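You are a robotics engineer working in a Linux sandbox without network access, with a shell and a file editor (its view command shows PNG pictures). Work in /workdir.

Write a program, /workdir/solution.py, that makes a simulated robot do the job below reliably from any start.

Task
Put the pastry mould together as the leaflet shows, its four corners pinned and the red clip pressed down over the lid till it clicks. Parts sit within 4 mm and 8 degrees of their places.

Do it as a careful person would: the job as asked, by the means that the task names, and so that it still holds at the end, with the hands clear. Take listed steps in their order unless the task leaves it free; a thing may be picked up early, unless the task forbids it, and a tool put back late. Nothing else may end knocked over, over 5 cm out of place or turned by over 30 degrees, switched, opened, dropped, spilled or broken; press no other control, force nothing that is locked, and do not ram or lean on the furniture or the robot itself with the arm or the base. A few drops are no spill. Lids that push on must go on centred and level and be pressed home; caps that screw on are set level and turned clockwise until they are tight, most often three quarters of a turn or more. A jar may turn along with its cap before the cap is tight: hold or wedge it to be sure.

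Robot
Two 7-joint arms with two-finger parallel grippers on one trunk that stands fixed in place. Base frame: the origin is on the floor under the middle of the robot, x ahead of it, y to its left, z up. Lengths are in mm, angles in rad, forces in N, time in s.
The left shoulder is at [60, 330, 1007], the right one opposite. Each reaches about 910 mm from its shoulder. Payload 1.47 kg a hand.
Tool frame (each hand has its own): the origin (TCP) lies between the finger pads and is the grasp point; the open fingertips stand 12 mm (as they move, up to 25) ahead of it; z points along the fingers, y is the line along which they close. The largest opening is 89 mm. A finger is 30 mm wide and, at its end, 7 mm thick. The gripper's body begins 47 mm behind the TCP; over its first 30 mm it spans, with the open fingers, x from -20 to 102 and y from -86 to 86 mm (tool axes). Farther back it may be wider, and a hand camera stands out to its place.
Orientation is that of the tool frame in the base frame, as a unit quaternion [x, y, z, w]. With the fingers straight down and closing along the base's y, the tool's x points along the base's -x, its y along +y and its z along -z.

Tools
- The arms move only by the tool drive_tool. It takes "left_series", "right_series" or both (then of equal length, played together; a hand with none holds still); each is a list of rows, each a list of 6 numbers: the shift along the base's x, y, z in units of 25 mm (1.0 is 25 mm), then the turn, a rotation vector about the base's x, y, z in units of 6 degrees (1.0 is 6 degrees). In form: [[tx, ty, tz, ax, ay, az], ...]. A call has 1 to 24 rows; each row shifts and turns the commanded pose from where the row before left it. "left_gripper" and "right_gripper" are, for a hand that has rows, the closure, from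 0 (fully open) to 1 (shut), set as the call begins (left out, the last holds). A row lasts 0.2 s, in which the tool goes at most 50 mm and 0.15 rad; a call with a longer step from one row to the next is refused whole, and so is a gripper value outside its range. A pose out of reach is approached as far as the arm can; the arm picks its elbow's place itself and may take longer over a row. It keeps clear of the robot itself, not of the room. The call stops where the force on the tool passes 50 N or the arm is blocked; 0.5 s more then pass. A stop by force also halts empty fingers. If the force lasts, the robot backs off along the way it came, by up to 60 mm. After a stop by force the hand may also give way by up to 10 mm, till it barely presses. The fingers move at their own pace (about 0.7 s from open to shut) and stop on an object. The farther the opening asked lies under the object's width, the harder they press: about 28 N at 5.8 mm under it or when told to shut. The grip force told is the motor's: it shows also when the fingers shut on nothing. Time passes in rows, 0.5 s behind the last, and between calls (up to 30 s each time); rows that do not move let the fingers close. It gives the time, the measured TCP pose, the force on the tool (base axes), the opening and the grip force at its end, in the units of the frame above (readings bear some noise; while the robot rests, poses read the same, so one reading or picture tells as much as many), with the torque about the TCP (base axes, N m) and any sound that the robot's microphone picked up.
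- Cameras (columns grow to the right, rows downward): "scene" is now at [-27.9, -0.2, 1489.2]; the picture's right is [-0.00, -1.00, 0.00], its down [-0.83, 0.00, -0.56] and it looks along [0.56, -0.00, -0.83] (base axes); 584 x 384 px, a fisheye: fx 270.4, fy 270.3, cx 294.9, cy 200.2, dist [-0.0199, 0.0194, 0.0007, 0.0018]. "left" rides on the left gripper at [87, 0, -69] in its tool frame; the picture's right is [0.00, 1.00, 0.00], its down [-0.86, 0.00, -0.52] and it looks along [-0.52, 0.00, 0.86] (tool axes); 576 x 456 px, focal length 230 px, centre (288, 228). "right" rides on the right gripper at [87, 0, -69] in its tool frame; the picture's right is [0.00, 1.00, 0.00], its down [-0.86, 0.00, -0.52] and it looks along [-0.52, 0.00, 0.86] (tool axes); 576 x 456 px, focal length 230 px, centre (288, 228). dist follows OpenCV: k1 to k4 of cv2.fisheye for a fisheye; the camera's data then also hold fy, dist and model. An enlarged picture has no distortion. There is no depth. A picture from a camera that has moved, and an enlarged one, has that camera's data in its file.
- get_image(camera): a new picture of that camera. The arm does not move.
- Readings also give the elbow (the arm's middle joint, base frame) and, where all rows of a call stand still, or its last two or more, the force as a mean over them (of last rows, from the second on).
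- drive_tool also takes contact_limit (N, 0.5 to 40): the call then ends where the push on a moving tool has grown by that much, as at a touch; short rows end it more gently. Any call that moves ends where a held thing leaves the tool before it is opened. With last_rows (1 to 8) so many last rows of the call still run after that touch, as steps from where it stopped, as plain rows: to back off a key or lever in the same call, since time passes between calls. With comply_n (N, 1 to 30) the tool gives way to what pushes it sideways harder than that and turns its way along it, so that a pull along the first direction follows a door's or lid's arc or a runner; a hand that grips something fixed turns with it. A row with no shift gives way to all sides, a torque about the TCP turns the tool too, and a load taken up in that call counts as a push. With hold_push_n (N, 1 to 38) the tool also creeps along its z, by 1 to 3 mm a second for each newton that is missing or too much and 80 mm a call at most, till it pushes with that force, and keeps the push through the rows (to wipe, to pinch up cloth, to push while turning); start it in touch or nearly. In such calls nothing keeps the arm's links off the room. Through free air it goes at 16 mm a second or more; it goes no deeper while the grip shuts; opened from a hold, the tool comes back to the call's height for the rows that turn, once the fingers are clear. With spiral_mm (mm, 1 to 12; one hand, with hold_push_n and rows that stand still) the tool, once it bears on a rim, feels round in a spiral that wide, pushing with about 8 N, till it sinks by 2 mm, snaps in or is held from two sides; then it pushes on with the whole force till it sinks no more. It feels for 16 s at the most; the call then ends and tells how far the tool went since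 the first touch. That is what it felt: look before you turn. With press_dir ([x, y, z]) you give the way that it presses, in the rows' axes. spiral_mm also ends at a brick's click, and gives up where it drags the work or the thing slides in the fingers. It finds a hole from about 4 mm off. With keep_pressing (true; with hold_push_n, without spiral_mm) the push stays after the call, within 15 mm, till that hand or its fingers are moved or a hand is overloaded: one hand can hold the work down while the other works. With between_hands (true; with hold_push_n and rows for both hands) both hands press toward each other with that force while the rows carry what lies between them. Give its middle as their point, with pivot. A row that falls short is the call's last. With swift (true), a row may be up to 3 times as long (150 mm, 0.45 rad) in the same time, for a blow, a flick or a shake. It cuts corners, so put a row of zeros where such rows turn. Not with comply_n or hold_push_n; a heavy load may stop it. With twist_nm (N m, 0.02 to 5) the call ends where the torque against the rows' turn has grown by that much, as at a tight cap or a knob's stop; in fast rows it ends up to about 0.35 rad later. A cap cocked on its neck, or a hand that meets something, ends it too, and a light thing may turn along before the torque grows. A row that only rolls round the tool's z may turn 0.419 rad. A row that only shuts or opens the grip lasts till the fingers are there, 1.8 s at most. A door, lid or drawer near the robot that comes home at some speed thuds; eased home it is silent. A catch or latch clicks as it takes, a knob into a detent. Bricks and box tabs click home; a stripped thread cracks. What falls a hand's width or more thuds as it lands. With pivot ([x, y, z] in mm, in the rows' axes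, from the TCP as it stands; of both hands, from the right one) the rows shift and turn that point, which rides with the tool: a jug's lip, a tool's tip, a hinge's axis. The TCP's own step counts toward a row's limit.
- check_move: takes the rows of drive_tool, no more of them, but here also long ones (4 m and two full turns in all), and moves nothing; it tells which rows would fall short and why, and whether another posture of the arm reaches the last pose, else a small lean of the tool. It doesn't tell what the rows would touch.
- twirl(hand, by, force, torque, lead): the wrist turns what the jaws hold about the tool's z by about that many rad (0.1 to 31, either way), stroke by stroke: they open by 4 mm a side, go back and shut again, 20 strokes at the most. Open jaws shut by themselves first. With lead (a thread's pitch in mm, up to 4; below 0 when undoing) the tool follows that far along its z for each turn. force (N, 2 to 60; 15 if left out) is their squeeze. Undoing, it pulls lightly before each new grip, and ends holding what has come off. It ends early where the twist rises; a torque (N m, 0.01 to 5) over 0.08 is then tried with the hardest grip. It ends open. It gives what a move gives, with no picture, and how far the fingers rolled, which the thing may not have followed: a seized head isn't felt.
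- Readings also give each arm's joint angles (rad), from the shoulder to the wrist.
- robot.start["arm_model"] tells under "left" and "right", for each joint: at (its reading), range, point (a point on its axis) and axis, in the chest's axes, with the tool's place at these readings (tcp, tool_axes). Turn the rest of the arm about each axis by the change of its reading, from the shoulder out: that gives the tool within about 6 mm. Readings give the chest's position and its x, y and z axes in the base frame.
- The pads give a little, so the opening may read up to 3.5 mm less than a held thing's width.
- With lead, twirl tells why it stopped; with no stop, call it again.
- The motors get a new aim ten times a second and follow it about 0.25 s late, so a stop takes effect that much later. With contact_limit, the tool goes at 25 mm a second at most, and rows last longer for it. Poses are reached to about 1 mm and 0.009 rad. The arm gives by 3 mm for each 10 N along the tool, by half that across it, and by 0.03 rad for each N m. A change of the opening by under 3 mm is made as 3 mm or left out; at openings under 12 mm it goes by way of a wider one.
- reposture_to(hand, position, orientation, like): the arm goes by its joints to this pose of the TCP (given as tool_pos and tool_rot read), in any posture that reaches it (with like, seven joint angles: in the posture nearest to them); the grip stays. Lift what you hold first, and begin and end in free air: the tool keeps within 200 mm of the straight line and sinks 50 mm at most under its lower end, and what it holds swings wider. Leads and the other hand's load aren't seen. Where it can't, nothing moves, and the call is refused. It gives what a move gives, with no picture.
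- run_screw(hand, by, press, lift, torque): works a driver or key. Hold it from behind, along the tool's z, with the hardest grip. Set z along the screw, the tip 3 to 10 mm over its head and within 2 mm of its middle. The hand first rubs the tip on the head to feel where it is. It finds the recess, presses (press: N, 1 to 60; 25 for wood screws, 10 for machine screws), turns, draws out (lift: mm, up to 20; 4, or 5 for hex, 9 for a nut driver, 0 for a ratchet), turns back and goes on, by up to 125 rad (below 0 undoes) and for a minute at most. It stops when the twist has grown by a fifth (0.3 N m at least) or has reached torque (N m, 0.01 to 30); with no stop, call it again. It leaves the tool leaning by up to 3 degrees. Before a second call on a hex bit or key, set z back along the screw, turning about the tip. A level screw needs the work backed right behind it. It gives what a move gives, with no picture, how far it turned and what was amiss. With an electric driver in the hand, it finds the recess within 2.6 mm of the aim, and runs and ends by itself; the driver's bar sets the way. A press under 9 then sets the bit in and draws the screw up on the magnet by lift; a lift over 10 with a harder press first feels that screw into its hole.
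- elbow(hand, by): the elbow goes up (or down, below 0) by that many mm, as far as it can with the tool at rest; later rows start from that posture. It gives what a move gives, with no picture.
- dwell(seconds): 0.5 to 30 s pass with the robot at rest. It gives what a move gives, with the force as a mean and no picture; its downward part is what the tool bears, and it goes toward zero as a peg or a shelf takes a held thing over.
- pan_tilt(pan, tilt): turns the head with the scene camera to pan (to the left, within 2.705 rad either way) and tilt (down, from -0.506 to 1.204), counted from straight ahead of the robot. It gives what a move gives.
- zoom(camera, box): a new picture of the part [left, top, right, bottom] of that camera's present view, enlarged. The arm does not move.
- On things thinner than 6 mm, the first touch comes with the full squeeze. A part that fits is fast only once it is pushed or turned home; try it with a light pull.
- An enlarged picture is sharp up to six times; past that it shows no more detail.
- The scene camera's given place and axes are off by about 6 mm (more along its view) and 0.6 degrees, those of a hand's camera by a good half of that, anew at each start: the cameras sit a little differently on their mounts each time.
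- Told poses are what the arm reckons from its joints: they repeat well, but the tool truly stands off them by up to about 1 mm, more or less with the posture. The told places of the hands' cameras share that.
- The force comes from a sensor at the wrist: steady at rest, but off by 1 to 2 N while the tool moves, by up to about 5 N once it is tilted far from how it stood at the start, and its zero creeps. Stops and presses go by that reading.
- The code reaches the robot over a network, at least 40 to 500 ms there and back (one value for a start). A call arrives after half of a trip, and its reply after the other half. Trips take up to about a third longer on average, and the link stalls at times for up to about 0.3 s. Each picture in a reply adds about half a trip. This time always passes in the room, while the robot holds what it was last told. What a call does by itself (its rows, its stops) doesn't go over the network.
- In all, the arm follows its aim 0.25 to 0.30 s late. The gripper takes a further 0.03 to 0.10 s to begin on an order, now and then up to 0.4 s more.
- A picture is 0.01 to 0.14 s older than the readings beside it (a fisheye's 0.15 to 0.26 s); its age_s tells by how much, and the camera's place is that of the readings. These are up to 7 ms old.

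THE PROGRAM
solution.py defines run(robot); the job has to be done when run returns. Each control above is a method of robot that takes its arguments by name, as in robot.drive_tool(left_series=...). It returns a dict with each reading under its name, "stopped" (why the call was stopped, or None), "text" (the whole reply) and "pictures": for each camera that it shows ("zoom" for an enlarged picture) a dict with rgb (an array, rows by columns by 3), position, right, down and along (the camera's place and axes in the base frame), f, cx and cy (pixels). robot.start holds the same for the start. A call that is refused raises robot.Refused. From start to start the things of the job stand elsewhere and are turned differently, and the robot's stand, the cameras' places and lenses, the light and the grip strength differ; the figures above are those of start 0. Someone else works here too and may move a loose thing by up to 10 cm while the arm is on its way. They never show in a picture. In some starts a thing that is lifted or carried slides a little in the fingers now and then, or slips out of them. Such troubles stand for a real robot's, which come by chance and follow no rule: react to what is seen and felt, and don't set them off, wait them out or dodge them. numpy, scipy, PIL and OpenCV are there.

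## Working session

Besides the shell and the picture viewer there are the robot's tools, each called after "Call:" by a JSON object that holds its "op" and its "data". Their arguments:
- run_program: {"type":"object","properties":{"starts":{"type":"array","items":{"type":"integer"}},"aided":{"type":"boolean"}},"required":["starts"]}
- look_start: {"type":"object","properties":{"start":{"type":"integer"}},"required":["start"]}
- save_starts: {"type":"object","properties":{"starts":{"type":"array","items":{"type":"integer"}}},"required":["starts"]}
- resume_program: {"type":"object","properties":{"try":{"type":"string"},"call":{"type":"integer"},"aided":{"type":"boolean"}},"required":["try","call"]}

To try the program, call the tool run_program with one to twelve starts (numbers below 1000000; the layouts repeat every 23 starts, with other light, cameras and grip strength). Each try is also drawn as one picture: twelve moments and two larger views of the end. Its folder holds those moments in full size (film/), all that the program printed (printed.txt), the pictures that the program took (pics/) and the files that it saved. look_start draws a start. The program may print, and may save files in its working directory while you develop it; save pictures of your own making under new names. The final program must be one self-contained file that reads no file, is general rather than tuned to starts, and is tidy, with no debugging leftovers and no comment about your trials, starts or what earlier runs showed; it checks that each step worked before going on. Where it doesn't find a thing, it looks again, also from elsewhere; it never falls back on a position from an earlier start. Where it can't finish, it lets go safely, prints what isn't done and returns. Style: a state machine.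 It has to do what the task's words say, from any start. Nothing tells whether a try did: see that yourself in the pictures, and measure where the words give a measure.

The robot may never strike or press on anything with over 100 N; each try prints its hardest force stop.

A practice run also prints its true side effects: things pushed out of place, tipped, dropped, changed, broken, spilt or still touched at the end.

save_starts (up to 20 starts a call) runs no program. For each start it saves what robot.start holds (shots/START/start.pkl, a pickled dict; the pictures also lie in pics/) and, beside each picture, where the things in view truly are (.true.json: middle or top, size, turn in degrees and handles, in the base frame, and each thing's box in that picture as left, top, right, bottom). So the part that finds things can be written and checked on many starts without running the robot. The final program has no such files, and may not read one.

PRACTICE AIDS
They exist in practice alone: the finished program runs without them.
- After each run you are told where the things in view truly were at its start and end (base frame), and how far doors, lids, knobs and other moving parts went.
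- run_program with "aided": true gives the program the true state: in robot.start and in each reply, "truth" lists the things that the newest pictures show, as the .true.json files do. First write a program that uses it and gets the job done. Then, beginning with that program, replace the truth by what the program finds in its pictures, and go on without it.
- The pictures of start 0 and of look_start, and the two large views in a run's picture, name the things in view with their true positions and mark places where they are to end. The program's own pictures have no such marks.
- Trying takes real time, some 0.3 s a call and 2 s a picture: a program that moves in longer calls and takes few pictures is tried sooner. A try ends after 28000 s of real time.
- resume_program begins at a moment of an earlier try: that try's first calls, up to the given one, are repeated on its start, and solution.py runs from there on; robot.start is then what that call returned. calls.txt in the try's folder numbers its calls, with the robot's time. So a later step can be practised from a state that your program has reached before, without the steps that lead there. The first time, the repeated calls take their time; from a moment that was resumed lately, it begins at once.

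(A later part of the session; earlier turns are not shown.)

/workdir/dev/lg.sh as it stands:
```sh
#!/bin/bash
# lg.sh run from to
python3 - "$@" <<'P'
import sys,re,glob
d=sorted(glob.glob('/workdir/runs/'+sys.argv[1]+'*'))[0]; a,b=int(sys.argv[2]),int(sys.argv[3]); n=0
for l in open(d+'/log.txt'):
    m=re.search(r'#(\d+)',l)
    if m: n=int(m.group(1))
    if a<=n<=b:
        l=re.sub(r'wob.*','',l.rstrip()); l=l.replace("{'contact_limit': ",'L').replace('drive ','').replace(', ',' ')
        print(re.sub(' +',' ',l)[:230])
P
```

```bash
cd /workdir && dev/lg.sh 024_start3004 226 372 | sed 's/ wob.*//' | grep -v "confirm \(pin\|chim\|clip\|lid board\|wall b\)\|repos\|^ stock" | cut -c1-140 | head -100
```

```text
 #226 388s r n9 L8} [672.6 -80.9 829.2] F [-0.3 0.0 -1.2] gap 64.0
== carry #226 lid
== hand_over #226 lid
 route [(1 False) (25 False) (1 False)] h 117
 #227 392s r n1 [672.7 -80.2 853.0] F [0.3 0.0 -0.3] gap 64.0
 #228 398s r n24 [357.0 -236.6 895.6] F [-0.7 0.6 -1.5] gap 64.0
 ** forced drop 24/25 lid [ 371.9 -214.4 893. ] yaw 39.5 tilt 95.5
 #229 398s r n1 [351.6 -238.2 890.6] F [-0.4 0.4 -0.1] gap 78.4
!! TROUBLE the lid slipped (forced)
== recover #229 lid
 #230 400s r n6 [309.9 -294.7 896.2] F [-0.5 0.8 0.1] gap 78.4
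== seek #230 lid
 #231 402s r n2 [309.4 -294.3 944.2] F [-0.3 0.5 -0.2] gap 78.4
 #235 406s r n2 [249.9 -639.8 1050.1] F [-0.5 0.1 -0.2] gap 88.3
 gone? long wall [415.8 39.8 781.8] yaw -89.8 tilt 0.1 0.2 True
 watch long wall [340.7 40.6 781.9] yaw 90.6 tilt 0.1 [ 1. 1.5 -0.1] [1.2 0.5 0. ] 0.49350496411893585 m 0.70
 watch short wall [386.7 -53.1 781.9] yaw 179.6 tilt 0.2 [ 9.8 0. -0.1] [-7.7 -0. 0.1] 0.6411875266701245 m 0.68 AMISS
 gone? long wall [415.5 39.6 781.8] yaw -89.1 tilt 0.0 0.14 True
 watch short wall [386.9 -53.1 781.5] yaw 179.8 tilt 0.1 [ 0.2 0. -0.4] [-7.9 -0.1 -0.4] 0.38814853986647707 m 0.72 AMISS
 confirm short wall [386.7 -53.1 781.8] yaw 179.6 tilt 0.2 moved 0.3 0.2 0.29 0.6791726766464204
 found lid [312.7 -92.2 751.4] yaw 124.7 tilt 180.0 0.69
== choose #249 lid
 plan short wall [386.7 -53.1 781.8] yaw 179.6 tilt 0.2 left w 3 gap 25 skew 0 feel False lean 0 cost 0.4 aside False 0.4s
== approach #249 short wall
 #250 444s l n2 [250.1 640.4 1049.9] F [-0.6 -0.5 0.0] gap 25.0
 #252 448s l n1 [385.9 -51.0 886.3] F [-0.3 -0.3 -0.2] gap 25.0
 confirm short wall [387.1 -53. 781.3] yaw 179.6 tilt 0.3 moved 0.5 0.4 0.57 0.7113827220174984
== grasp #254 short wall
 #255 451s l n1 [386.4 -52.1 861.8] F [-0.4 -0.3 0.0] gap 25.0
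 #256 453s l n8 L5.0} [387.1 -50.1 820.7] F [-0.4 0.0 -0.1] gap 25.0
 #257 454s l n4 L5.0} [387.4 -50.8 816.1] F [-0.5 -0.3 -0.5] gap 25.0
 #258 456s l n2 [387.3 -50.9 816.1] F [-0.5 -0.1 -0.5] gap 2.9
 #259 458s l n9 L8} [387.4 -50.7 861.4] F [-0.7 0.0 -0.6] gap 2.9
== carry #259 short wall
== insert #259 short wall
 #260 459s l n2 [379.1 -54.6 917.0] F [-0.5 0.0 -0.5] gap 2.9
 gone? long wall [416.5 40. 781.8] yaw -89.6 tilt 0.1 0.17 True
 gauge #262 d [-0.2 0.2 0.8] [ 0.1 0.8 -0. ] m 0.59 sole 0.50 [ 0.5 4.3 99.7] 
 #263 462s l n1 L4} [380.5 -54.6 917.9] F [-0.5 -0.3 -0.6] gap 2.9
 #264 467s l n23 L4} [379.8 -54.6 825.8] F [-0.6 -0.1 -0.6] gap 2.9
 gone? long wall [416.2 40. 781.8] yaw -89.8 tilt 0.1 0.2 True
 gauge #266 d [ 0.1 -0.2 -0.1] [ 0.3 -0. -0.2] m 0.56 sole 0.50 [-0. 4.1 8.6] 
 #267 470s l n1 L4} [379.9 -54.6 826.1] F [-0.4 -0.2 -0.5] gap 2.9
 #268 471s l n2 L4} [379.7 -50.6 823.3] F [-0.5 -0.4 -0.6] gap 2.9
 gone? long wall [416.8 40.3 781.8] yaw -89.6 tilt 0.1 0.18 True
 gauge #270 d [ 0.4 0.2 -0.1] [-0. 0.6 0. ] m 0.62 sole 0.51 [-0.3 0.4 6.2] 
 #271 474s l n1 L4} [379.7 -50.8 823.3] F [-0.3 -0.4 -0.9] gap 2.9
 #272 477s l n12 L2} [379.6 -50.4 816.3] F [-0.3 -0.5 -0.1] gap 2.9 TOUCH
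 height short wall [ 0.1 0.2 -0.8]
== release #272 short wall
 #273 478s l n2 [379.7 -50.4 816.2] F [-0.4 -0.5 -0.4] gap 14.1
 #274 480s l n6 [381.0 -50.5 886.8] F [-0.4 0.1 -0.3] gap 14.1
 gone? long wall [416.3 39. 781.8] yaw -89.8 tilt 0.1 0.21 True
 misfit [ 0.2 -0. -0. ] 0.2762391416499417 OK m 0.71
== choose #276 short wall
 plan lid [312.7 -92.2 751.4] yaw 124.7 tilt 180.0 left w 63.6 gap 77.6 skew 0 feel False lean 0 cost 5.7 aside True 4.1s
== approach #276 lid
 #281 494s l n2 [303.7 -108.3 899.2] F [-0.1 0.1 -0.3] gap 78.1
 #283 499s l n1 [329.8 -116.5 847.5] F [-0.2 -0.3 -0.2] gap 78.1
 confirm lid [313.7 -92. 751.4] yaw 124.6 tilt 180.0 moved 0.9 0.1 0.71 0.7125172834286323
== grasp #285 lid
 #286 504s l n1 [331.1 -116.9 823.9] F [-0.4 0.0 -0.3] gap 78.1
 #287 506s l n8 L5.0} [330.9 -117.0 783.6] F [-0.8 -0.2 -0.4] gap 78.1
 #288 508s l n4 L5.0} [330.7 -116.9 778.6] F [-0.5 0.0 -0.2] gap 78.1
 #289 510s l n2 [330.7 -116.7 778.5] F [-0.4 -0.2 0.1] gap 64.0
 #290 512s l n9 L8} [331.1 -116.6 823.9] F [-0.2 0.0 -1.9] gap 64.0
== carry #290 lid
== hand_over #290 lid
 route [(1 False) (34 False) (1 False)] h 101
 #291 514s l n1 [330.4 -116.4 845.0] F [-0.5 0.0 -1.3] gap 64.0
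 #292 520s l n24 [365.0 -179.5 941.5] F [0.2 0.0 -1.7] gap 64.0
 #293 522s l n10 [360.6 -199.4 879.1] F [-0.1 -0.3 -1.8] gap 64.0
 posture off 0.48
 gauge #295 d [-0.6 -0.1 -0.4] [ 0.3 -0.1 -0.2] m 0.69 
 #296 525s r n2 [250.1 -639.4 1050.1] F [-0.2 0.0 -0.2] gap 32.3
 #298 529s r n2 [360.7 -316.2 844.1] F [-0.1 0.3 0.3] gap 32.3
 gauge #299 d [-0.3 -0.6 0.5] [-0. -0. 0.1] m 0.73 
 #300 532s r n1 [360.8 -297.8 843.7] F [-0.3 0.5 -0.3] gap 32.3
 #301 534s r n9 L5.0} [361.4 -252.7 843.1] F [-0.3 0.2 -0.4] gap 32.3
 #302 536s r n4 L5.0} [361.0 -247.4 843.2] F [0.4 0.3 -0.1] gap 32.3
 #303 537s r n2 [360.7 -247.4 843.2] F [-1.2 0.5 0.0] gap 12.2
 #304 538s l n2 [360.3 -199.5 879.0] F [-0.4 -0.1 -0.3] gap 75.5
 #305 540s l n6 [359.9 -130.7 892.7] F [-0.6 -0.3 -0.2] gap 75.5
== carry #306 lid
== set_down #306 lid
 route [(1 False) (25 False) (1 False)] h 85
 #307 550s r n24 [342.9 -214.2 826.4] F [-0.5 0.6 -1.4] gap 12.2
 #308 551s r n1 [339.6 -214.3 808.5] F [-0.5 0.3 -1.3] gap 12.2
 posture off 0.50
 gauge #310 d [0.8 0.8 0.3] [ 0. -0.3 -0. ] m 0.70 
 #311 553s r n2 L5} [338.9 -215.3 799.4] F [-0.7 0.2 -0.9] gap 12.2
 #312 554s r n3 L3} [339.4 -215.4 787.3] F [-0.3 0.0 -1.2] gap 12.2
 #313 556s r n11 L3} [339.2 -215.0 779.3] F [-0.4 0.4 0.1] gap 12.2 TOUCH
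 #314 557s r n2 [339.3 -215.0 779.3] F [-0.3 0.2 0.2] gap 23.7
 #315 559s r n6 [338.8 -200.6 847.5] F [-0.2 0.5 -0.2] gap 23.7
== seek #315 lid
 #316 560s r n1 [339.5 -200.4 873.1] F [-0.3 0.9 0.2] gap 23.7
 #318 564s r n1 [249.6 -640.7 1051.6] F [-0.1 0.0 0.0] gap 23.7
 #321 566s r n2 [249.6 -640.7 1051.5] F [-0.1 0.0 0.0] gap 89.0
 gone? long wall [416.1 39.3 781.9] yaw -89.9 tilt 0.1 0.2 True
```

```bash
cd /workdir; cat /tmp/mb1.txt | cut -c1-260 | tail -80; ls /tmp/bash_jobs.1000/ea0ba6f09567; ps aux | grep -c mock.py
```

```text
0_121: The mould is put together. MOCK seated 12/12 calls 541 274s  slips 3 troubles 3 bugs 0 coll 4 wrong 0 reach 0 follow 0/0 drop 0
1_122: TypeError: 'int' object is not subscriptable MOCK seated 4/12 calls 267 101s  slips 1 troubles 2 bugs 1 coll 3 wrong 0 reach 0 follow 1/6 drop 0
4_123: TypeError: 'int' object is not subscriptable MOCK seated 4/12 calls 234 99s  slips 0 troubles 0 bugs 1 coll 2 wrong 0 reach 0 follow 1/3 drop 0
6_124: The mould is put together. MOCK seated 12/12 calls 469 228s  slips 2 troubles 2 bugs 0 coll 3 wrong 0 reach 0 follow 1/1 drop 0
2_125: Not done: pin, lid, clip, chimney, chimney MOCK seated 7/12 calls 584 333s  slips 5 troubles 19 bugs 0 coll 2 wrong 0 reach 0 follow 0/0 drop 0
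7_126: Not done: pin, pin, pin, pin, lid, clip, chimney, chimney MOCK seated 4/12 calls 500 313s  slips 5 troubles 14 bugs 0 coll 2 wrong 1 reach 0 follow 0/0 drop 0
8_127: Not done: pin, lid, clip, chimney, chimney MOCK seated 7/12 calls 604 365s  slips 5 troubles 8 bugs 0 coll 4 wrong 0 reach 0 follow 0/0 drop 0
19_128: Not done: pin, pin, pin, pin, lid, clip, chimney, chimney MOCK seated 4/12 calls 412 285s  slips 1 troubles 14 bugs 0 coll 2 wrong 0 reach 0 follow 0/0 drop 0
pid
rc
stderr
stdout
waiter
1
```

```bash
cd /workdir; wc -l dev/src/*.py; cat dev/mb.sh
```

```text
    80 dev/src/00_base.py
    72 dev/src/10_kin.py
   308 dev/src/20_shapes.py
   268 dev/src/30_fit.py
   340 dev/src/40_search.py
   403 dev/src/50_robot.py
   279 dev/src/60_plan.py
   670 dev/src/70_job.py
  2420 total
#!/bin/bash
# mb.sh "L S slip move scat" ...  : run mocks two at a time, then summarise
cd /workdir; printf '%s\n' "$@" | xargs -P2 -I{} sh -c 'OMP_NUM_THREADS=1 timeout 2400 python3 dev/mock.py {} >/dev/null 2>/tmp/mock_err_$$.txt'
for a in "$@"; do set -- $a; d=/tmp/mock/$1_$2; echo "$1_$2: $(tail -2 $d/printed.txt | tr '\n' ' ') slips $(grep -c '\*\* slipped' $d/log.txt) troubles $(grep -c '!! TROUBLE' $d/log.txt) bugs $(grep -c '!! BUG' $d/log.txt) coll $(grep -c 'COLLISION' $d/log.txt) wrong $(grep -c WRONG $d/log.txt) reach $(grep -c 'OUT OF' $d/log.txt) follow $(grep -c 'sole followed' $d/log.txt)/$(grep -c 'sole moved' $d/log.txt) drop $(grep -c DROPPED $d/log.txt)"; done
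```

```bash
cd /workdir; cat dev/src/70_job.py | sed -n 1,345p
```

```text
# ---------------------------------------------------------------- the mould

SEATED = np.array([0.8, 0.8, 0.3, 0.4 * DEG, 0.4 * DEG, 0.5 * DEG])
MOST_SHIFT, MOST_TURN = 3.4, 6


class Place:
    """A part's place in the mould.

    seat is its pose on the sole, and stations are the stops on the way in, as shifts from the seat.
    Lower than gate over the seat, it has found its way. It rests on the places in needs.
    """

    def __init__(self, shape, seat, stations, gate, needs=()):
        self.shape, self.seat, self.stations, self.gate, self.needs = shape, seat, stations, gate, needs
        self.part = None

    def goal(self, sole):
        """Where the part belongs; a round one goes through the holes as they truly stand."""
        T = sole.T @ self.seat
        if self.shape.symmetry or not all(need.part for need in self.needs):
            return T
        holes = [min(apply(need.part.T, HOLES[need.shape]), key=lambda hole: np.linalg.norm(hole - T[:3, 3]))
                 for need in self.needs]
        slope = (holes[0] - holes[-1])[:2] / max(holes[0][2] - holes[-1][2], 1)
        axis = np.array([*(slope / max(1, np.linalg.norm(slope) / 0.055)), 1])
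        return frame(holes[0] + axis * (T[2, 3] - holes[0][2]), T[:3, 1], axis)

    def misfit(self, part, sole):
        """The part's shift (in the seat's axes) and turn in degrees from where it belongs."""
        off = inv(self.goal(sole)) @ part.T
        shift = apply(off, part.shape.centre) - part.shape.centre
        if not part.shape.symmetry:
            return shift, tilt_of(off)
        return shift, min(apart(off, symmetry)[1] for symmetry in symmetries(part.shape))

    def holds(self, part, sole, slack=1.0):
        if part.shape is not self.shape:
            return False
        shift, angle = self.misfit(part, sole)
        return angle < MOST_TURN and np.linalg.norm(shift * (1, 1, 0.7)) < slack * MOST_SHIFT

    def track(self, part, sole, views, others, heights=(0,)):
        """Find the part in or near this place. Gives how well the pictures bear it out."""
        goal, shifts = self.goal(sole), np.arange(-5, 6)
        if part.shape.symmetry:
            part.T = between(squared(part, self.seat, sole.T[2, 3]), closest(goal, part.shape, part.T), 2)[0]
        else:
            part.T = goal
        moves = [grid(part.T, Z, shifts if part.shape.symmetry else [0], shifts, shifts, heights)]
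        if part.shape in (LONG, SHORT):
            moves.append(grid(part.T, Z, (-1, 0, 1), np.arange(-45, 46), (-1, 0, 1)))
        return refit(views, part, np.concatenate(moves), others, SEATED)


def leaflet_steps(sole):
    """The places in the leaflet's order; of those alike, the far ones first."""
    def far_first(places):
        return sorted(places, key=lambda place: -place.goal(sole)[0, 3])

    longs = [Place(LONG, turn(Z, a) @ pose((0, 35, FLOOR)), [(0, 0, 55), (0, 0, 9)], 2.1) for a in (0, 180)]
    shorts = [Place(SHORT, turn(Z, a) @ pose((0, 90, FLOOR)), [(0, 4, 100), (0, 4, 9), (0, 0.3, 7)], 2.1,
                    longs) for a in (90, 270)]
    pins = []
    for short, x in itertools.product(shorts, (-41.5, 41.5)):
        seat = short.seat @ pose((x, 6.5, 10))
        long = longs[0] if seat[1, 3] > 0 else longs[1]
        pins.append(Place(PIN, seat, [(0, 0, 85), (0, 0, 60)], 14, (short, long)))
    lid = Place(LID, pose((0, 0, FLOOR + WALL_HEIGHT - 6.3)), [(0, 0, 60), (0, 0, 26)], 3.2, longs + shorts)
    clip = Place(CLIP, pose((0, 0, FLOOR)), [(0, 0, 110), (0, 0, 10)], 3.6, [lid])
    chimneys = [Place(CHIMNEY, lid.seat @ pose((x, 0, -5)), [(0, 0, 55), (0, 0, 20)], 6, [lid])
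                for x in (-60, 60)]
    return far_first(longs) + shorts + far_first(pins) + [lid, clip] + chimneys


# ---------------------------------------------------------------- the job

PARTS = {SOLE: 1, LID_BOARD: 1, WALL_BOARD: 1, LID: 1, CLIP: 1, LONG: 2, SHORT: 2, PIN: 4, CHIMNEY: 2}
ASIDE = {SOLE: ((), ()), LONG: ((0,), (92, -90)), SHORT: ((0,), (93, -86)), PIN: ((90,), ()), LID: ((0,), (180,)),
         CLIP: ((0,), (90,)), CHIMNEY: ((0, 180), (86,))}
WHOLE_TOP, NEAR = ((230, -520), (930, 700)), 190
MOST_ATTEMPTS, MOST_SURVEYS, MOST_TROUBLES = 14, 5, 30
NUDGES = (0, 0), (0, 0), (0.9, 0), (-0.9, 0), (0, 0.9), (0, -0.9)
SETBACKS = Trouble, ValueError, LookupError, cv2.error  # pictures that show too little can make the sums fail


class Impasse(Exception):
    """Trying again has not helped."""


class Job:
    """The state machine: each state does its work, checks it and returns the next state."""

    def __init__(self, robot):
        self.rig = Rig(robot)
        self.planner = Planner(self.rig)
        self.places, self.doubted = [], []
        self.place = self.part = self.pick = self.arm = None
        self.goals = self.goal = self.meeting = None
        self.is_aside = self.clicked = False
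        self.surveys = self.troubles = 0
        self.attempts = collections.Counter()

    def run(self):
        state = self.begin
        while state:
            try:
                state = state()
            except SETBACKS as trouble:
                print(f"Looking again: {trouble}.")
                self.troubles += 1
                state = self.recover if self.troubles < MOST_TROUBLES else self.give_up
            except Impasse:
                state = self.give_up

    # -- what is known

    def all_of(self, shape):
        return [thing for thing in self.rig.things if thing.shape is shape]

    def missing(self, shape):
        return PARTS[shape] - len(self.all_of(shape))

    def without(self, thing):
        return [other for other in self.rig.things if other is not thing]

    @property
    def sole(self):
        return self.all_of(SOLE)[0]

    @property
    def seated(self):
        return [place.part for place in self.places if place.part]

    @property
    def loose(self):
        return [thing for thing in self.rig.things if thing.shape in TIPS and thing not in self.seated]

    @property
    def riders(self):
        """The loose things that lie on the sole or in the mould, the highest first."""
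        level = self.sole.T[2, 3] + 3
        return sorted((thing for thing in self.loose
                       if distances(thing.skin * (1, 1, 0) + level * Z, [self.sole]).min() < 1),
                      key=lambda thing: -thing.centre[2])

    def confirm(self, thing, views):
        """Fit the thing to new pictures where it was last seen. Gives its merit, or 0 if it is not there."""
        others = self.without(thing)
        worth, fitted = polish(views, thing.shape, thing.T, others, self.rig.table)
        if worth < enough(thing.shape) or any(other.shape is thing.shape and same(other, fitted) for other in others):
            return 0
        settle(views, fitted, others, self.rig.table)
        thing.T = fitted.T if thing.shape.symmetry else levelled(fitted.T, thing.T)
        return worth

    def is_gone(self, thing, views, share=0.6):
        """Whether the pictures show the thing's place well, but not the thing."""
        return (agreement(views, thing, self.rig.things)[1] > 60
                and best_fit(views, thing.shape, [thing.T], self.without(thing))[0][0]
                < share * enough(thing.shape))

    def follow_mould(self, views, guesses):
        """The sole stays put unless the pictures clearly show it elsewhere; then all on it has gone along."""
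        sole, mould = self.sole, [self.sole] + self.seated
        others = [thing for thing in self.rig.things if thing not in mould]
        least, move = max(sure(SOLE), merit(views, sole, self.rig.things) + 0.15), np.eye(4)
        for guess in guesses:
            guess = closest(guess, SOLE, sole.T)
            load = [Thing(part.shape, guess @ inv(sole.T) @ part.T) for part in self.seated]
            worth, fitted = best_fit(views, SOLE, [guess], others + load, FLAT)[0]
            if (worth > least and np.dot(apart(fitted.T, sole.T), (1, 2)) > 3.5
                    and agreement(views, fitted, others + load)[1] > 110):
                least, move = worth, fitted.T @ inv(sole.T)
        for thing in mould:
            thing.T = move @ thing.T

    def watch_mould(self, views, held=None, spread=None):
        """Fit the mould, and a part held over it, to new pictures. Gives the parts that seem amiss.

        A part that later ones hold fast cannot have slid far, so it takes more to doubt its measure.
        """
        sole, places, shifts = self.sole, [place for place in self.places if place.part], np.arange(-15, 16, 1.5)
        moves = grid(sole.T, Z, np.arange(-6, 6.1), shifts, shifts)
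        self.follow_mould(views, scan(views, sole, moves, self.rig.things, 2))
        for place in places:
            place.track(place.part, sole, views, self.without(place.part))
        things, spreads = [sole] + self.seated, [None] + [SEATED] * len(places)
        if held:
            things, spreads = things + [held], spreads + [spread]
        fit(views, things, (2, 1.5, 1.2, 1.2), spreads, wobble=True)
        if self.is_gone(sole, views):
            return [sole]
        fast = {need for place in places for need in place.needs}
        return [place.part for place in places if self.is_gone(place.part, views, 0.85)
                or not place.holds(place.part, sole, 1.6 if place in fast else 1)]

    def inspect_mould(self):
        """Look the mould over from all sides. Gives the parts that are amiss."""
        rig, arm, middle = self.rig, self.arm, self.sole.centre + 55 * Z
        rig.other(arm).park()
        arm.open(FULL_GAP)
        views = arm.inspect(middle, 130, (90, 180, 270), 260, 30)
        arm.park()
        views.append(rig.glance(middle, 200))
        relief = Relief(views, rig.table, middle[:2] - NEAR, middle[:2] + NEAR)
        self.follow_mould(views, [T for _, T in relief.search(SOLE, np.eye(4), 2)])
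        return self.watch_mould(views)

    def gauge(self, arm, views, over_mould=False):
        """Measure how the hand holds its part. Over the mould, gives the parts that seem amiss."""
        part = arm.held
        spread = np.kron(np.eye(2), arm.T[:3, :3]) * (1.5, 0.6, 1.2, 0.5 * DEG, 1.5 * DEG, 0.5 * DEG)
        pad, others = arm.T @ pose((0, 0, tip_ahead(arm.gap) - 8)), self.without(part)
        near = grid(pad, Y, np.arange(-6, 6.1, 0.75), np.arange(-6, 7), [0], np.arange(-4, 7))
        far = grid(pad, Y, np.arange(-45, 45.1, 1.5), np.arange(-12, 13, 1.5), [0], np.arange(-3, 17, 1.5))
        sag = grid(pad @ pose((0, 0, 6)), X, np.arange(-36, 36.1, 1.5), np.arange(-4, 5), [0], np.arange(-2, 4))
        moves = np.concatenate([near, far] if over_mould else [near, far, sag])
        if refit(views, part, moves, others, spread) < (0.6 if over_mould else 0.9) * enough(part.shape):
            raise Trouble(f"the {part.shape.name} is not seen in the hand")
        amiss = self.watch_mould(views, part, spread) if over_mould else []
        arm.hold = inv(arm.T) @ part.T
        return amiss

    def take_stock(self, views, low, high, bar=sure):
        """Bring the list of things up to date within this part of the worktop."""
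        rig, doubtful = self.rig, []
        if self.places and self.watch_mould(views):
            self.unseat(self.inspect_mould())
        for thing in [thing for shape in PARTS for thing in self.all_of(shape) if thing not in self.seated]:
            inside = ((thing.centre[:2] > low) & (thing.centre[:2] < high)).all()
            if not inside or thing.shape is SOLE and self.places or agreement(views, thing, rig.things)[1] < 40:
                continue
            if self.confirm(thing, views) <= (bar if thing.shape in TIPS else enough)(thing.shape):
                rig.things.remove(thing)
                doubtful.append(thing)
        relief = Relief(views, rig.table, low, high)
        for shape in filter(self.missing, PARTS):
            hints = [thing.T for thing in doubtful if thing.shape is shape] + self.hints(shape)
            rig.things += find(relief, shape, self.missing(shape), rig.things, rests(shape), bar(shape), hints)
        rig.things += [thing for thing in doubtful if thing.shape in BOARDS and self.missing(thing.shape)]
        self.reseat()

    def rummage(self, views, point):
        """Search round the point for missing parts that lean on something or lie on top of it."""
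        rig, shapes = self.rig, list(filter(self.missing, (SOLE, *TIPS)))
        relief = shapes and Relief(views, rig.table, point[:2] - NEAR, point[:2] + NEAR)
        for shape in shapes:
            rig.things += find(relief, shape, self.missing(shape), rig.things, leanings(shape), sure(shape) + 0.03)
        self.reseat()

    def hints(self, shape):
        """Poses in and just over the shape's empty places."""
        return [shifted(place.goal(self.sole), height * Z) for place in self.places for height in (0, 9, 18)
                if place.shape is shape and not place.part]

    def reseat(self):
        for place, part in itertools.product(self.places, self.loose):
            if not place.part and place.holds(part, self.sole) and (part.shape is not CLIP or self.clicked):
                place.part = part

    def unseat(self, parts):
        for place in self.places:
            if place.part in parts:
                place.part = None

    def free_spots(self, part, rest, clear):
        """Poses on the bare worktop for the part, the roomy ones that both arms reach first."""
        rig, worktop, others = self.rig, self.rig.worktop, self.without(part)
        if part.shape is not SOLE and not self.places:
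            others += [Thing(SOLE, T) for T in self.sites()]
        spots = np.array(list(itertools.product(range(300, 661, 10), range(-360, 461, 20), [rig.table])))
        outline = apply(rest, part.shape.skin)
        points = spots[:, None] + outline[np.unique(np.rint(outline[:, :2] / 12), axis=0, return_index=True)[1]]
        inset = worktop.inset(points).min(1)
        room = np.minimum(*(worktop.clearance(points, [thing for thing in others if (thing.shape in BOARDS) == low])
                            .min(1) + 25 * low for low in (False, True)))
        far = [np.linalg.norm((points - arm.chain.shoulder)[..., :2], axis=2).max(1) for arm in rig.arms]
        cost = (np.maximum(0, np.maximum(*far) - 620) / (25 if part.shape is SOLE else 120)
                + np.maximum(0, np.minimum(*far) - 560) / 40
                + np.maximum(0, 130 - inset) / 45 + np.maximum(0, 70 - room) / 15)
        return [pose(spots[k]) @ rest for k in np.argsort(cost) if inset[k] > 22 and room[k] > clear]

    def sites(self):
        """Where the sole is best laid: crosswise, and where both arms reach all of it."""
        return [closest(T, SOLE, self.sole.T) for T in self.free_spots(self.sole, turn(Z, 90), 30)[:1]]

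    def aside(self, part, choice):
        """Poses in which the part may be put down for a new grip: upright as first choice, lying as second."""
        shape = part.shape
        return [T for tip in ASIDE[shape][choice] for yaw in range(0, 360 if tip else shape.symmetry or 45, 45)
                for T in self.free_spots(part, turn(Z, yaw) @ resting(shape, tip), 40)[:50:25]]

    # -- looking

    def begin(self):
        for arm in self.rig.arms:
            arm.open(FULL_GAP)
            arm.park()
        self.rig.face_worktop()
        return self.survey

    def survey(self):
        """Look over the whole worktop, from other sides each time."""
        rig, swerve = self.rig, (0, 30, -30, 15)[self.surveys % 4]
        self.surveys += 1
        if self.surveys > MOST_SURVEYS:
            raise Impasse
        for arm in rig.arms:
            arm.park()
        views = [rig.glance((570, y + swerve, rig.table), 290) for y in (430, 80, -270)]
        for arm, lines in ((rig.left, (560, 380, 200)), (rig.right, (-300, -50))):
            arm.open(FULL_GAP)
            for y, yaw in zip(lines, (110, 250, 110)):
                views += arm.inspect((490, y + swerve, rig.table), 240, [yaw + swerve], 420, 0)
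            for y in lines[::-1]:
                views += arm.inspect((760, y + swerve, rig.table), 240, [180 + swerve], 430, -12)
            arm.park()
        if rig.worktop is None and not self.first_sight(views):
            return self.survey
        self.take_stock(views, *WHOLE_TOP, sure if self.surveys < 3 else enough)
        for base in [thing for thing in rig.things if thing.shape in BASES]:
            self.rummage(views, base.centre)
        return self.choose

    def first_sight(self, views):
        """Line the cameras up on the sole and the boards, and find the worktop's edges and the leaflet."""
        rig = self.rig
        for mount in (rig.head, rig.left.mount, rig.right.mount):
            mount.balance([view for view in views if view.mount is mount], rig.table)
        relief = Relief(views, rig.table, *WHOLE_TOP)
        bases = [Thing(shape, T) for shape, count in ((SOLE, 1), (WALL_BOARD, 2))
                 for _, T in relief.search(shape, np.eye(4), count)]
        fit(views, bases, (16, 14, 12, 8, 6, 4, 3), [FLAT] * 3, calibrate=True)
        for board in bases[1:]:
            board.T = best_fit(views, WALL_BOARD, [board.T, board.T @ turn(Z, 90)], [])[0][1].T
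        fit(views, bases, (4, 3, 2, 2, 1.5, 1.5), [FLAT] * 3, calibrate=True)
        if min(merit(views, base) for base in bases) < 0.25:
            return False

        def fittings(T):
            (plain, few), (fitted, many) = (agreement(views, Thing(shape, T)) for shape in BOARDS)
            return (fitted * many - plain * few) / (many - few + 1)

        lid_board = Thing(LID_BOARD, max((board.T @ turn(Z, a) for board in bases[1:] for a in (0, 180)),
```

```bash
cd /workdir; cat dev/src/70_job.py | sed -n 346,700p
```

```text
                                         key=fittings))
        wall_board = max(bases[1:], key=lambda board: np.linalg.norm(board.centre - lid_board.centre))
        rig.worktop = Worktop(relief)
        del relief
        back = Relief(views, rig.table, lid_board.centre[:2] + (135, -300), lid_board.centre[:2] + (330, 300))
        rig.things = [bases[0], lid_board, wall_board, find_leaflet(back)]
        return True

    def seek(self):
        """Look closely round the place where the part was last; if anything is missing, everywhere."""
        rig, point = self.rig, np.array([*self.part.centre[:2], self.rig.table + 20])
        arm = min(rig.arms, key=lambda arm: np.linalg.norm(point - arm.chain.shoulder))
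        for each in rig.arms:
            each.park()
        views = [rig.glance(point, 240)] + [rig.glance(sole.centre + 50 * Z) for sole in self.all_of(SOLE)]
        arm.open(FULL_GAP)
        views += arm.inspect(point, 190, np.array([100, 180, 260]) + 17 * (self.troubles % 3 - 1), 340, 14)
        self.take_stock(views, point[:2] - NEAR, point[:2] + NEAR)
        self.rummage(views, point)
        return self.survey if any(map(self.missing, PARTS)) else self.choose

    def calibrate(self):
        """Line all three cameras up on the sole where it now lies."""
        rig, sole, views = self.rig, self.sole, []
        for arm in (self.arm, rig.other(self.arm)):
            arm.open(FULL_GAP)
            for yaw, distance, slant in ((90, 170, 30), (180, 330, 10), (270, 170, 30), (arm.sign * 40, 260, 20)):
                views += arm.inspect(sole.centre, 140, [yaw], distance, slant)
            arm.park()
        views += [rig.glance(sole.centre)] + [rig.glance((570, y, rig.table), 290) for y in (430, -270)]
        bases = [thing for thing in rig.things if thing.shape in BASES]
        for base in bases:
            base.T = squared(base, np.eye(4), rig.table)
        fit(views, bases, (8, 6, 4, 3, 2, 2, 1.5, 1.5, 1.5), [FLAT] * len(bases), self.loose, True, True)
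        if merit(views, sole, rig.things) < enough(SOLE):
            raise Trouble("the sole is not where it was put")
        self.places = leaflet_steps(sole)
        return self.choose

    def mould_views(self):
        half = self.part.shape.radius + 30
        return [self.arm.look(self.part.centre - 0.3 * half * Z, half), self.rig.glance(self.sole.centre + 50 * Z)]

    # -- deciding

    def attempt(self):
        self.attempts[self.place] += 1
        if self.attempts[self.place] > MOST_ATTEMPTS:
            raise Impasse

    def choose(self):
        """Pick the next part, and the way to take it."""
        if not self.all_of(SOLE):
            return self.survey
        if not self.places:
            return self.prepare
        self.place = place = next((place for place in self.places if not place.part), None)
        self.attempt()
        if place is None:
            return self.finish
        for later in self.places:
            if later.part and not all(need.part for need in later.needs):
                later.part = None
        goal, riders = place.goal(self.sole), self.riders
        strays = [thing for thing in riders if thing.shape is not place.shape]
        if self.plan(strays, None):
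            return self.approach
        parts = [thing for thing in self.loose if thing.shape is place.shape]
        parts.sort(key=lambda part: np.linalg.norm(part.centre - goal[:3, 3]))
        if not parts:
            return self.survey
        first = [part for part in parts if part in riders]
        return self.approach if self.plan(first, [goal]) or self.plan(parts, [goal]) else self.make_room(parts)

    def prepare(self):
        """Clear the sole, and lay it crosswise where both arms reach all of it."""
        sole = self.sole
        self.attempt()
        if self.riders:
            return self.approach if self.plan(self.riders, None) else self.make_room(self.riders)
        return self.approach if self.plan([sole], self.sites()) else self.make_room([sole])

    def make_room(self, parts):
        """No grip was found: put aside what lies on the parts or nearest to them, or else look again."""
        def gap(thing):
            return min(distances(part.skin[::3], [thing], 80).min() for part in parts)

        near = sorted((thing for thing in self.loose if thing not in parts and gap(thing) < 45), key=gap)
        if self.plan(near, None) or self.plan(parts, None, covered=True):
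            return self.approach
        self.part = parts[0]
        raise Trouble(f"no hand can take the {self.part.shape.name}")

    def plan(self, parts, goals, covered=False):
        """Find a grip on one of the parts that leads to the goals (None: aside), the plainest way first."""
        planner = self.planner

        def direct(pick):
            option = planner.place(pick.arm, self.part, inv(pick.grip.T), pick.grip.width, self.goals)
            return option and option[0]

        def passed(pick):
            return planner.meeting(pick.arm, self.part, inv(pick.grip.T), pick.grip.width, self.goals) and 0.0

        parts = [part for part in parts if covered or not planner.covers(part)]
        for stage, onward, self.part in itertools.product(range(3), (direct, passed), parts):
            self.is_aside = stage > 0
            self.goals = self.aside(self.part, stage - 1) if self.is_aside else goals
            self.pick = self.goals and planner.pick(self.part, onward)
            if self.pick:
                return True
        return False

    # -- handling

    def approach(self):
        """Go over the part and see that it, and what stands round it, is still there."""
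        rig, part, pick = self.rig, self.part, self.pick
        self.arm = arm = pick.arm
        self.planner.failed.append(pick.tool(part))
        rig.other(arm).park()
        views = []
        if tilt_of(part.T) > 10 or part.shape is SOLE:
            views += arm.inspect(part.centre, part.shape.radius + 25, (120, 240), 220)
        arm.open(pick.gap)
        arm.travel(backed(pick.tool(part), HOVER))
        views += [arm.look(part.centre, part.shape.radius + 25), rig.glance(part.centre, 200)]
        before = part.T
        if not self.confirm(part, views):
            rig.things.remove(part)
            raise Trouble(f"the {part.shape.name} is not where it was")
        for thing in self.loose:
            if thing is not part and thing not in self.doubted and self.is_gone(thing, views[-1:]):
                self.doubted.append(thing)
                raise Trouble(f"the {thing.shape.name} is not where it was")
        if apart(before, part.T)[1] > 25 or self.planner.opening(pick, part, 0.5) is None:
            return self.choose
        return self.grasp

    def grasp(self):
        rig, arm, part, pick = self.rig, self.arm, self.part, self.pick
        grip, tool = pick.grip, pick.tool(part)
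        arm.open(min(pick.gap, self.planner.opening(pick, part, 0.5)))
        arm.drive(backed(tool, 45))
        touched = arm.feel(backed(tool, -9 if grip.feel else 0), 16 if grip.feel else 6)
        short = (inv(tool) @ arm.T)[2, 3]
        if touched and short < (-7 if grip.feel else -3.5):
            raise Trouble(f"the hand met something on its way to the {part.shape.name}")
        felt = arm.height(arm.T) - FLOOR
        if touched and part.shape is SOLE and abs(felt) < 2.5 and tilt_of(part.T) < 0.6:
            rig.table += felt
        if touched:
            arm.drive(backed(arm.aim, 0.5 + max(0, tip_ahead(grip.width) - tip_ahead(arm.gap))
                             + (arm.gap - grip.width) / 4 * abs(math.sin(grip.skew * DEG))))
        arm.seize(part, grip)
        if part.shape is SOLE:
            arm.drive(shifted(arm.aim, 28 * Z), 6)
        elif arm.drive(shifted(arm.aim, LIFT * Z), 5, 8):
            raise Trouble(f"the {part.shape.name} is stuck")
        self.planner.failed.pop()
        return self.carry

    def carry(self):
        """With the part in hand: on to its goal, or to the other hand."""
        arm, part, planner = self.arm, self.part, self.planner
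        option = planner.place(arm, part, arm.hold, arm.width, self.goals)
        if option:
            self.goal = option[1]
            return self.set_down if self.is_aside or part.shape is SOLE else self.insert
        self.meeting = planner.meeting(arm, part, arm.hold, arm.width, self.goals)
        if self.meeting:
            return self.hand_over
        raise Trouble(f"the {part.shape.name} cannot be set down as it is held")

    def hand_over(self):
        rig, part, giver = self.rig, self.part, self.arm
        taker, (give, grip) = rig.other(giver), self.meeting
        half = part.shape.radius + 20
        giver.travel(give)
        views, before = [giver.look(part.centre, half), rig.glance(part.centre)], giver.hold
        self.gauge(giver, views)
        if apart(before, giver.hold)[1] > 6:
            self.attempt()
            return self.carry
        taker.open(grip.gaps[0])
        taker.travel(backed(part.T @ grip.T, HOVER))
        self.gauge(giver, views + [taker.look(part.centre, half)])
        tool = part.T @ grip.T
        taker.drive(backed(tool, 50))
        if taker.feel(tool, 6) and apart(taker.T, tool)[0] > 4:
            taker.drive(backed(tool, HOVER))
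            raise Trouble(f"the {taker.side} hand met something at the {part.shape.name}")
        taker.seize(part, grip)
        self.arm = taker
        giver.let_go()
        giver.park()
        return self.carry

    def set_down(self):
        """Put the part on the bare worktop."""
        arm, part = self.arm, self.part
        arm.travel(shifted(self.goal, 30 * Z) @ inv(arm.hold))
        if part.shape is not SOLE:
            self.gauge(arm, [arm.look(part.centre, part.shape.radius + 25), self.rig.glance(part.centre)])
            arm.drive(shifted(self.goal, 20 * Z) @ inv(arm.hold), 5, 5)
        arm.feel(shifted(self.goal, -8 * Z) @ inv(arm.hold), 16, 7 if part.shape is SOLE else 3)
        arm.let_go()
        return self.calibrate if part.shape is SOLE else self.seek

    def tool_at(self, shift):
        """The tool's pose with the part shifted so from its place."""
        return closest(self.place.goal(self.sole) @ pose(shift), self.part.shape, self.goal) @ inv(self.arm.hold)

    def line_up(self, station):
        """Measure the part against the mould, and bring it to the station."""
        arm, part, doubts = self.arm, self.part, 0
        for _ in range(4):
            amiss = [thing for thing in self.gauge(arm, self.mould_views(), True) if thing not in self.doubted]
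            doubts = doubts + 1 if amiss else 0
            if doubts == 2:
                self.doubted += amiss
                raise Trouble(f"the {amiss[0].shape.name} has left its place")
            off, turned = apart(part.T, self.tool_at(station) @ arm.hold)
            if turned > 3 and not self.planner.place(arm, part, arm.hold, arm.width, self.goals):
                raise Trouble(f"the {part.shape.name} has slid too far in the hand")
            arm.drive(self.tool_at(station), 4, 4)
            if off < 2 and turned < 1.5 and not amiss:
                return

    def insert(self):
        """Bring the part down into its place, measuring it against the mould at each station."""
        arm, part, place = self.arm, self.part, self.place
        arm.travel(self.tool_at(place.stations[0]))
        self.line_up(place.stations[0])
        for station in place.stations[1:]:
            if arm.drive(self.tool_at(station), 4, 4):
                raise Trouble(f"the {part.shape.name} met something over its place")
            self.line_up(station)
        last = place.stations[-1]
        for nudge in NUDGES:
            arm.trim(self.tool_at((*nudge, last[2])), arm.hold[:3, 3])
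            arm.drive(self.tool_at((*nudge, -4)), 1, 2)
            height = place.misfit(part, self.sole)[0][2]
            if height < place.gate:
                if height > 2 and part.shape is not CLIP:
                    arm.drive(self.tool_at((*nudge, -3)), 1, 5)
                return self.press if part.shape is CLIP else self.release
            arm.drive(self.tool_at((*nudge, last[2])), 3)
            self.line_up(last)
        raise Trouble(f"the {part.shape.name} does not go into its place")

    def press(self):
        """Push the clip down till it clicks; if nothing is heard, a light pull tells whether it holds."""
        arm = self.arm
        self.clicked = any(arm.push_down(force) for force in (10, 18, 28, 38))
        arm.push_down(2)
        self.clicked = self.clicked or arm.drive(shifted(arm.aim, 12 * Z), 0.5, 7)
        return self.release if self.clicked else self.insert

    def release(self):
        """Let go, and see that the part sits as it should."""
        part, place = self.part, self.place
        self.arm.let_go()
        views = self.mould_views()
        worth = place.track(part, self.sole, views, self.without(part), np.arange(-12, 25, 1.5))
        if worth < 0.8 * enough(part.shape) or not place.holds(part, self.sole):
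            raise Trouble(f"the {part.shape.name} is not seen in its place")
        place.part, self.doubted, self.surveys = part, [], 1
        if self.watch_mould(views):
            raise Trouble("the mould seems to have been disturbed")
        return self.choose

    # -- trouble and the end

    def recover(self):
        """Put down what is held, draw back and look again."""
        for arm in sorted(self.rig.arms, key=lambda arm: arm.held is not None):
            if arm.held and self.rig.other(arm).held is not arm.held:
                self.put_away(arm)
            elif arm.held:
                arm.let_go()
            elif arm.height(arm.T) < 125:
                arm.open(max(arm.gap, 14))
                arm.draw_back()
        return self.seek if self.part and self.rig.worktop else self.survey

    def put_away(self, arm):
        """Set the held part on a free spot, as well as the hold allows; what is stuck stays."""
        self.part = part = arm.held
        rise = min(25, TRAVEL_HEIGHTS[0] - arm.height(arm.aim))
        if rise < 1 or not arm.drive(shifted(arm.aim, rise * Z), 1.5, 4):
            as_held = self.free_spots(part, laid(part.shape, part.T), 30)[:60:6]
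            for goals in (self.aside(part, 0), self.aside(part, 1), as_held):
                option = self.planner.place(arm, part, arm.hold, arm.width, goals)
                route = option and arm.route(shifted(option[1], 30 * Z) @ inv(arm.hold))
                if route:
                    arm.follow(route)
                    break
            arm.feel(shifted(arm.aim, Z * (self.rig.table - 10 - part.skin[:, 2].min())), 25, 3)
        arm.let_go()

    def finish(self):
        """Check the finished mould; what is amiss is done again."""
        amiss = self.inspect_mould()
        if amiss:
            self.part = amiss[0]
            self.unseat(amiss)
            raise Trouble(f"the {self.part.shape.name} has left its place")
        print("The mould is put together.")

    def give_up(self):
        """Let go safely and tell what is left to do."""
        for arm in self.rig.arms:
            try:
                if arm.held:
                    self.put_away(arm)
                arm.park()
            except SETBACKS as trouble:
                print(f"The {arm.side} arm stays where it is: {trouble}.")
        left = [place.shape.name for place in self.places if not place.part]
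        print("Not done:", ", ".join(left) if self.places else "the whole mould")


def run(robot):
    Job(robot).run()
```

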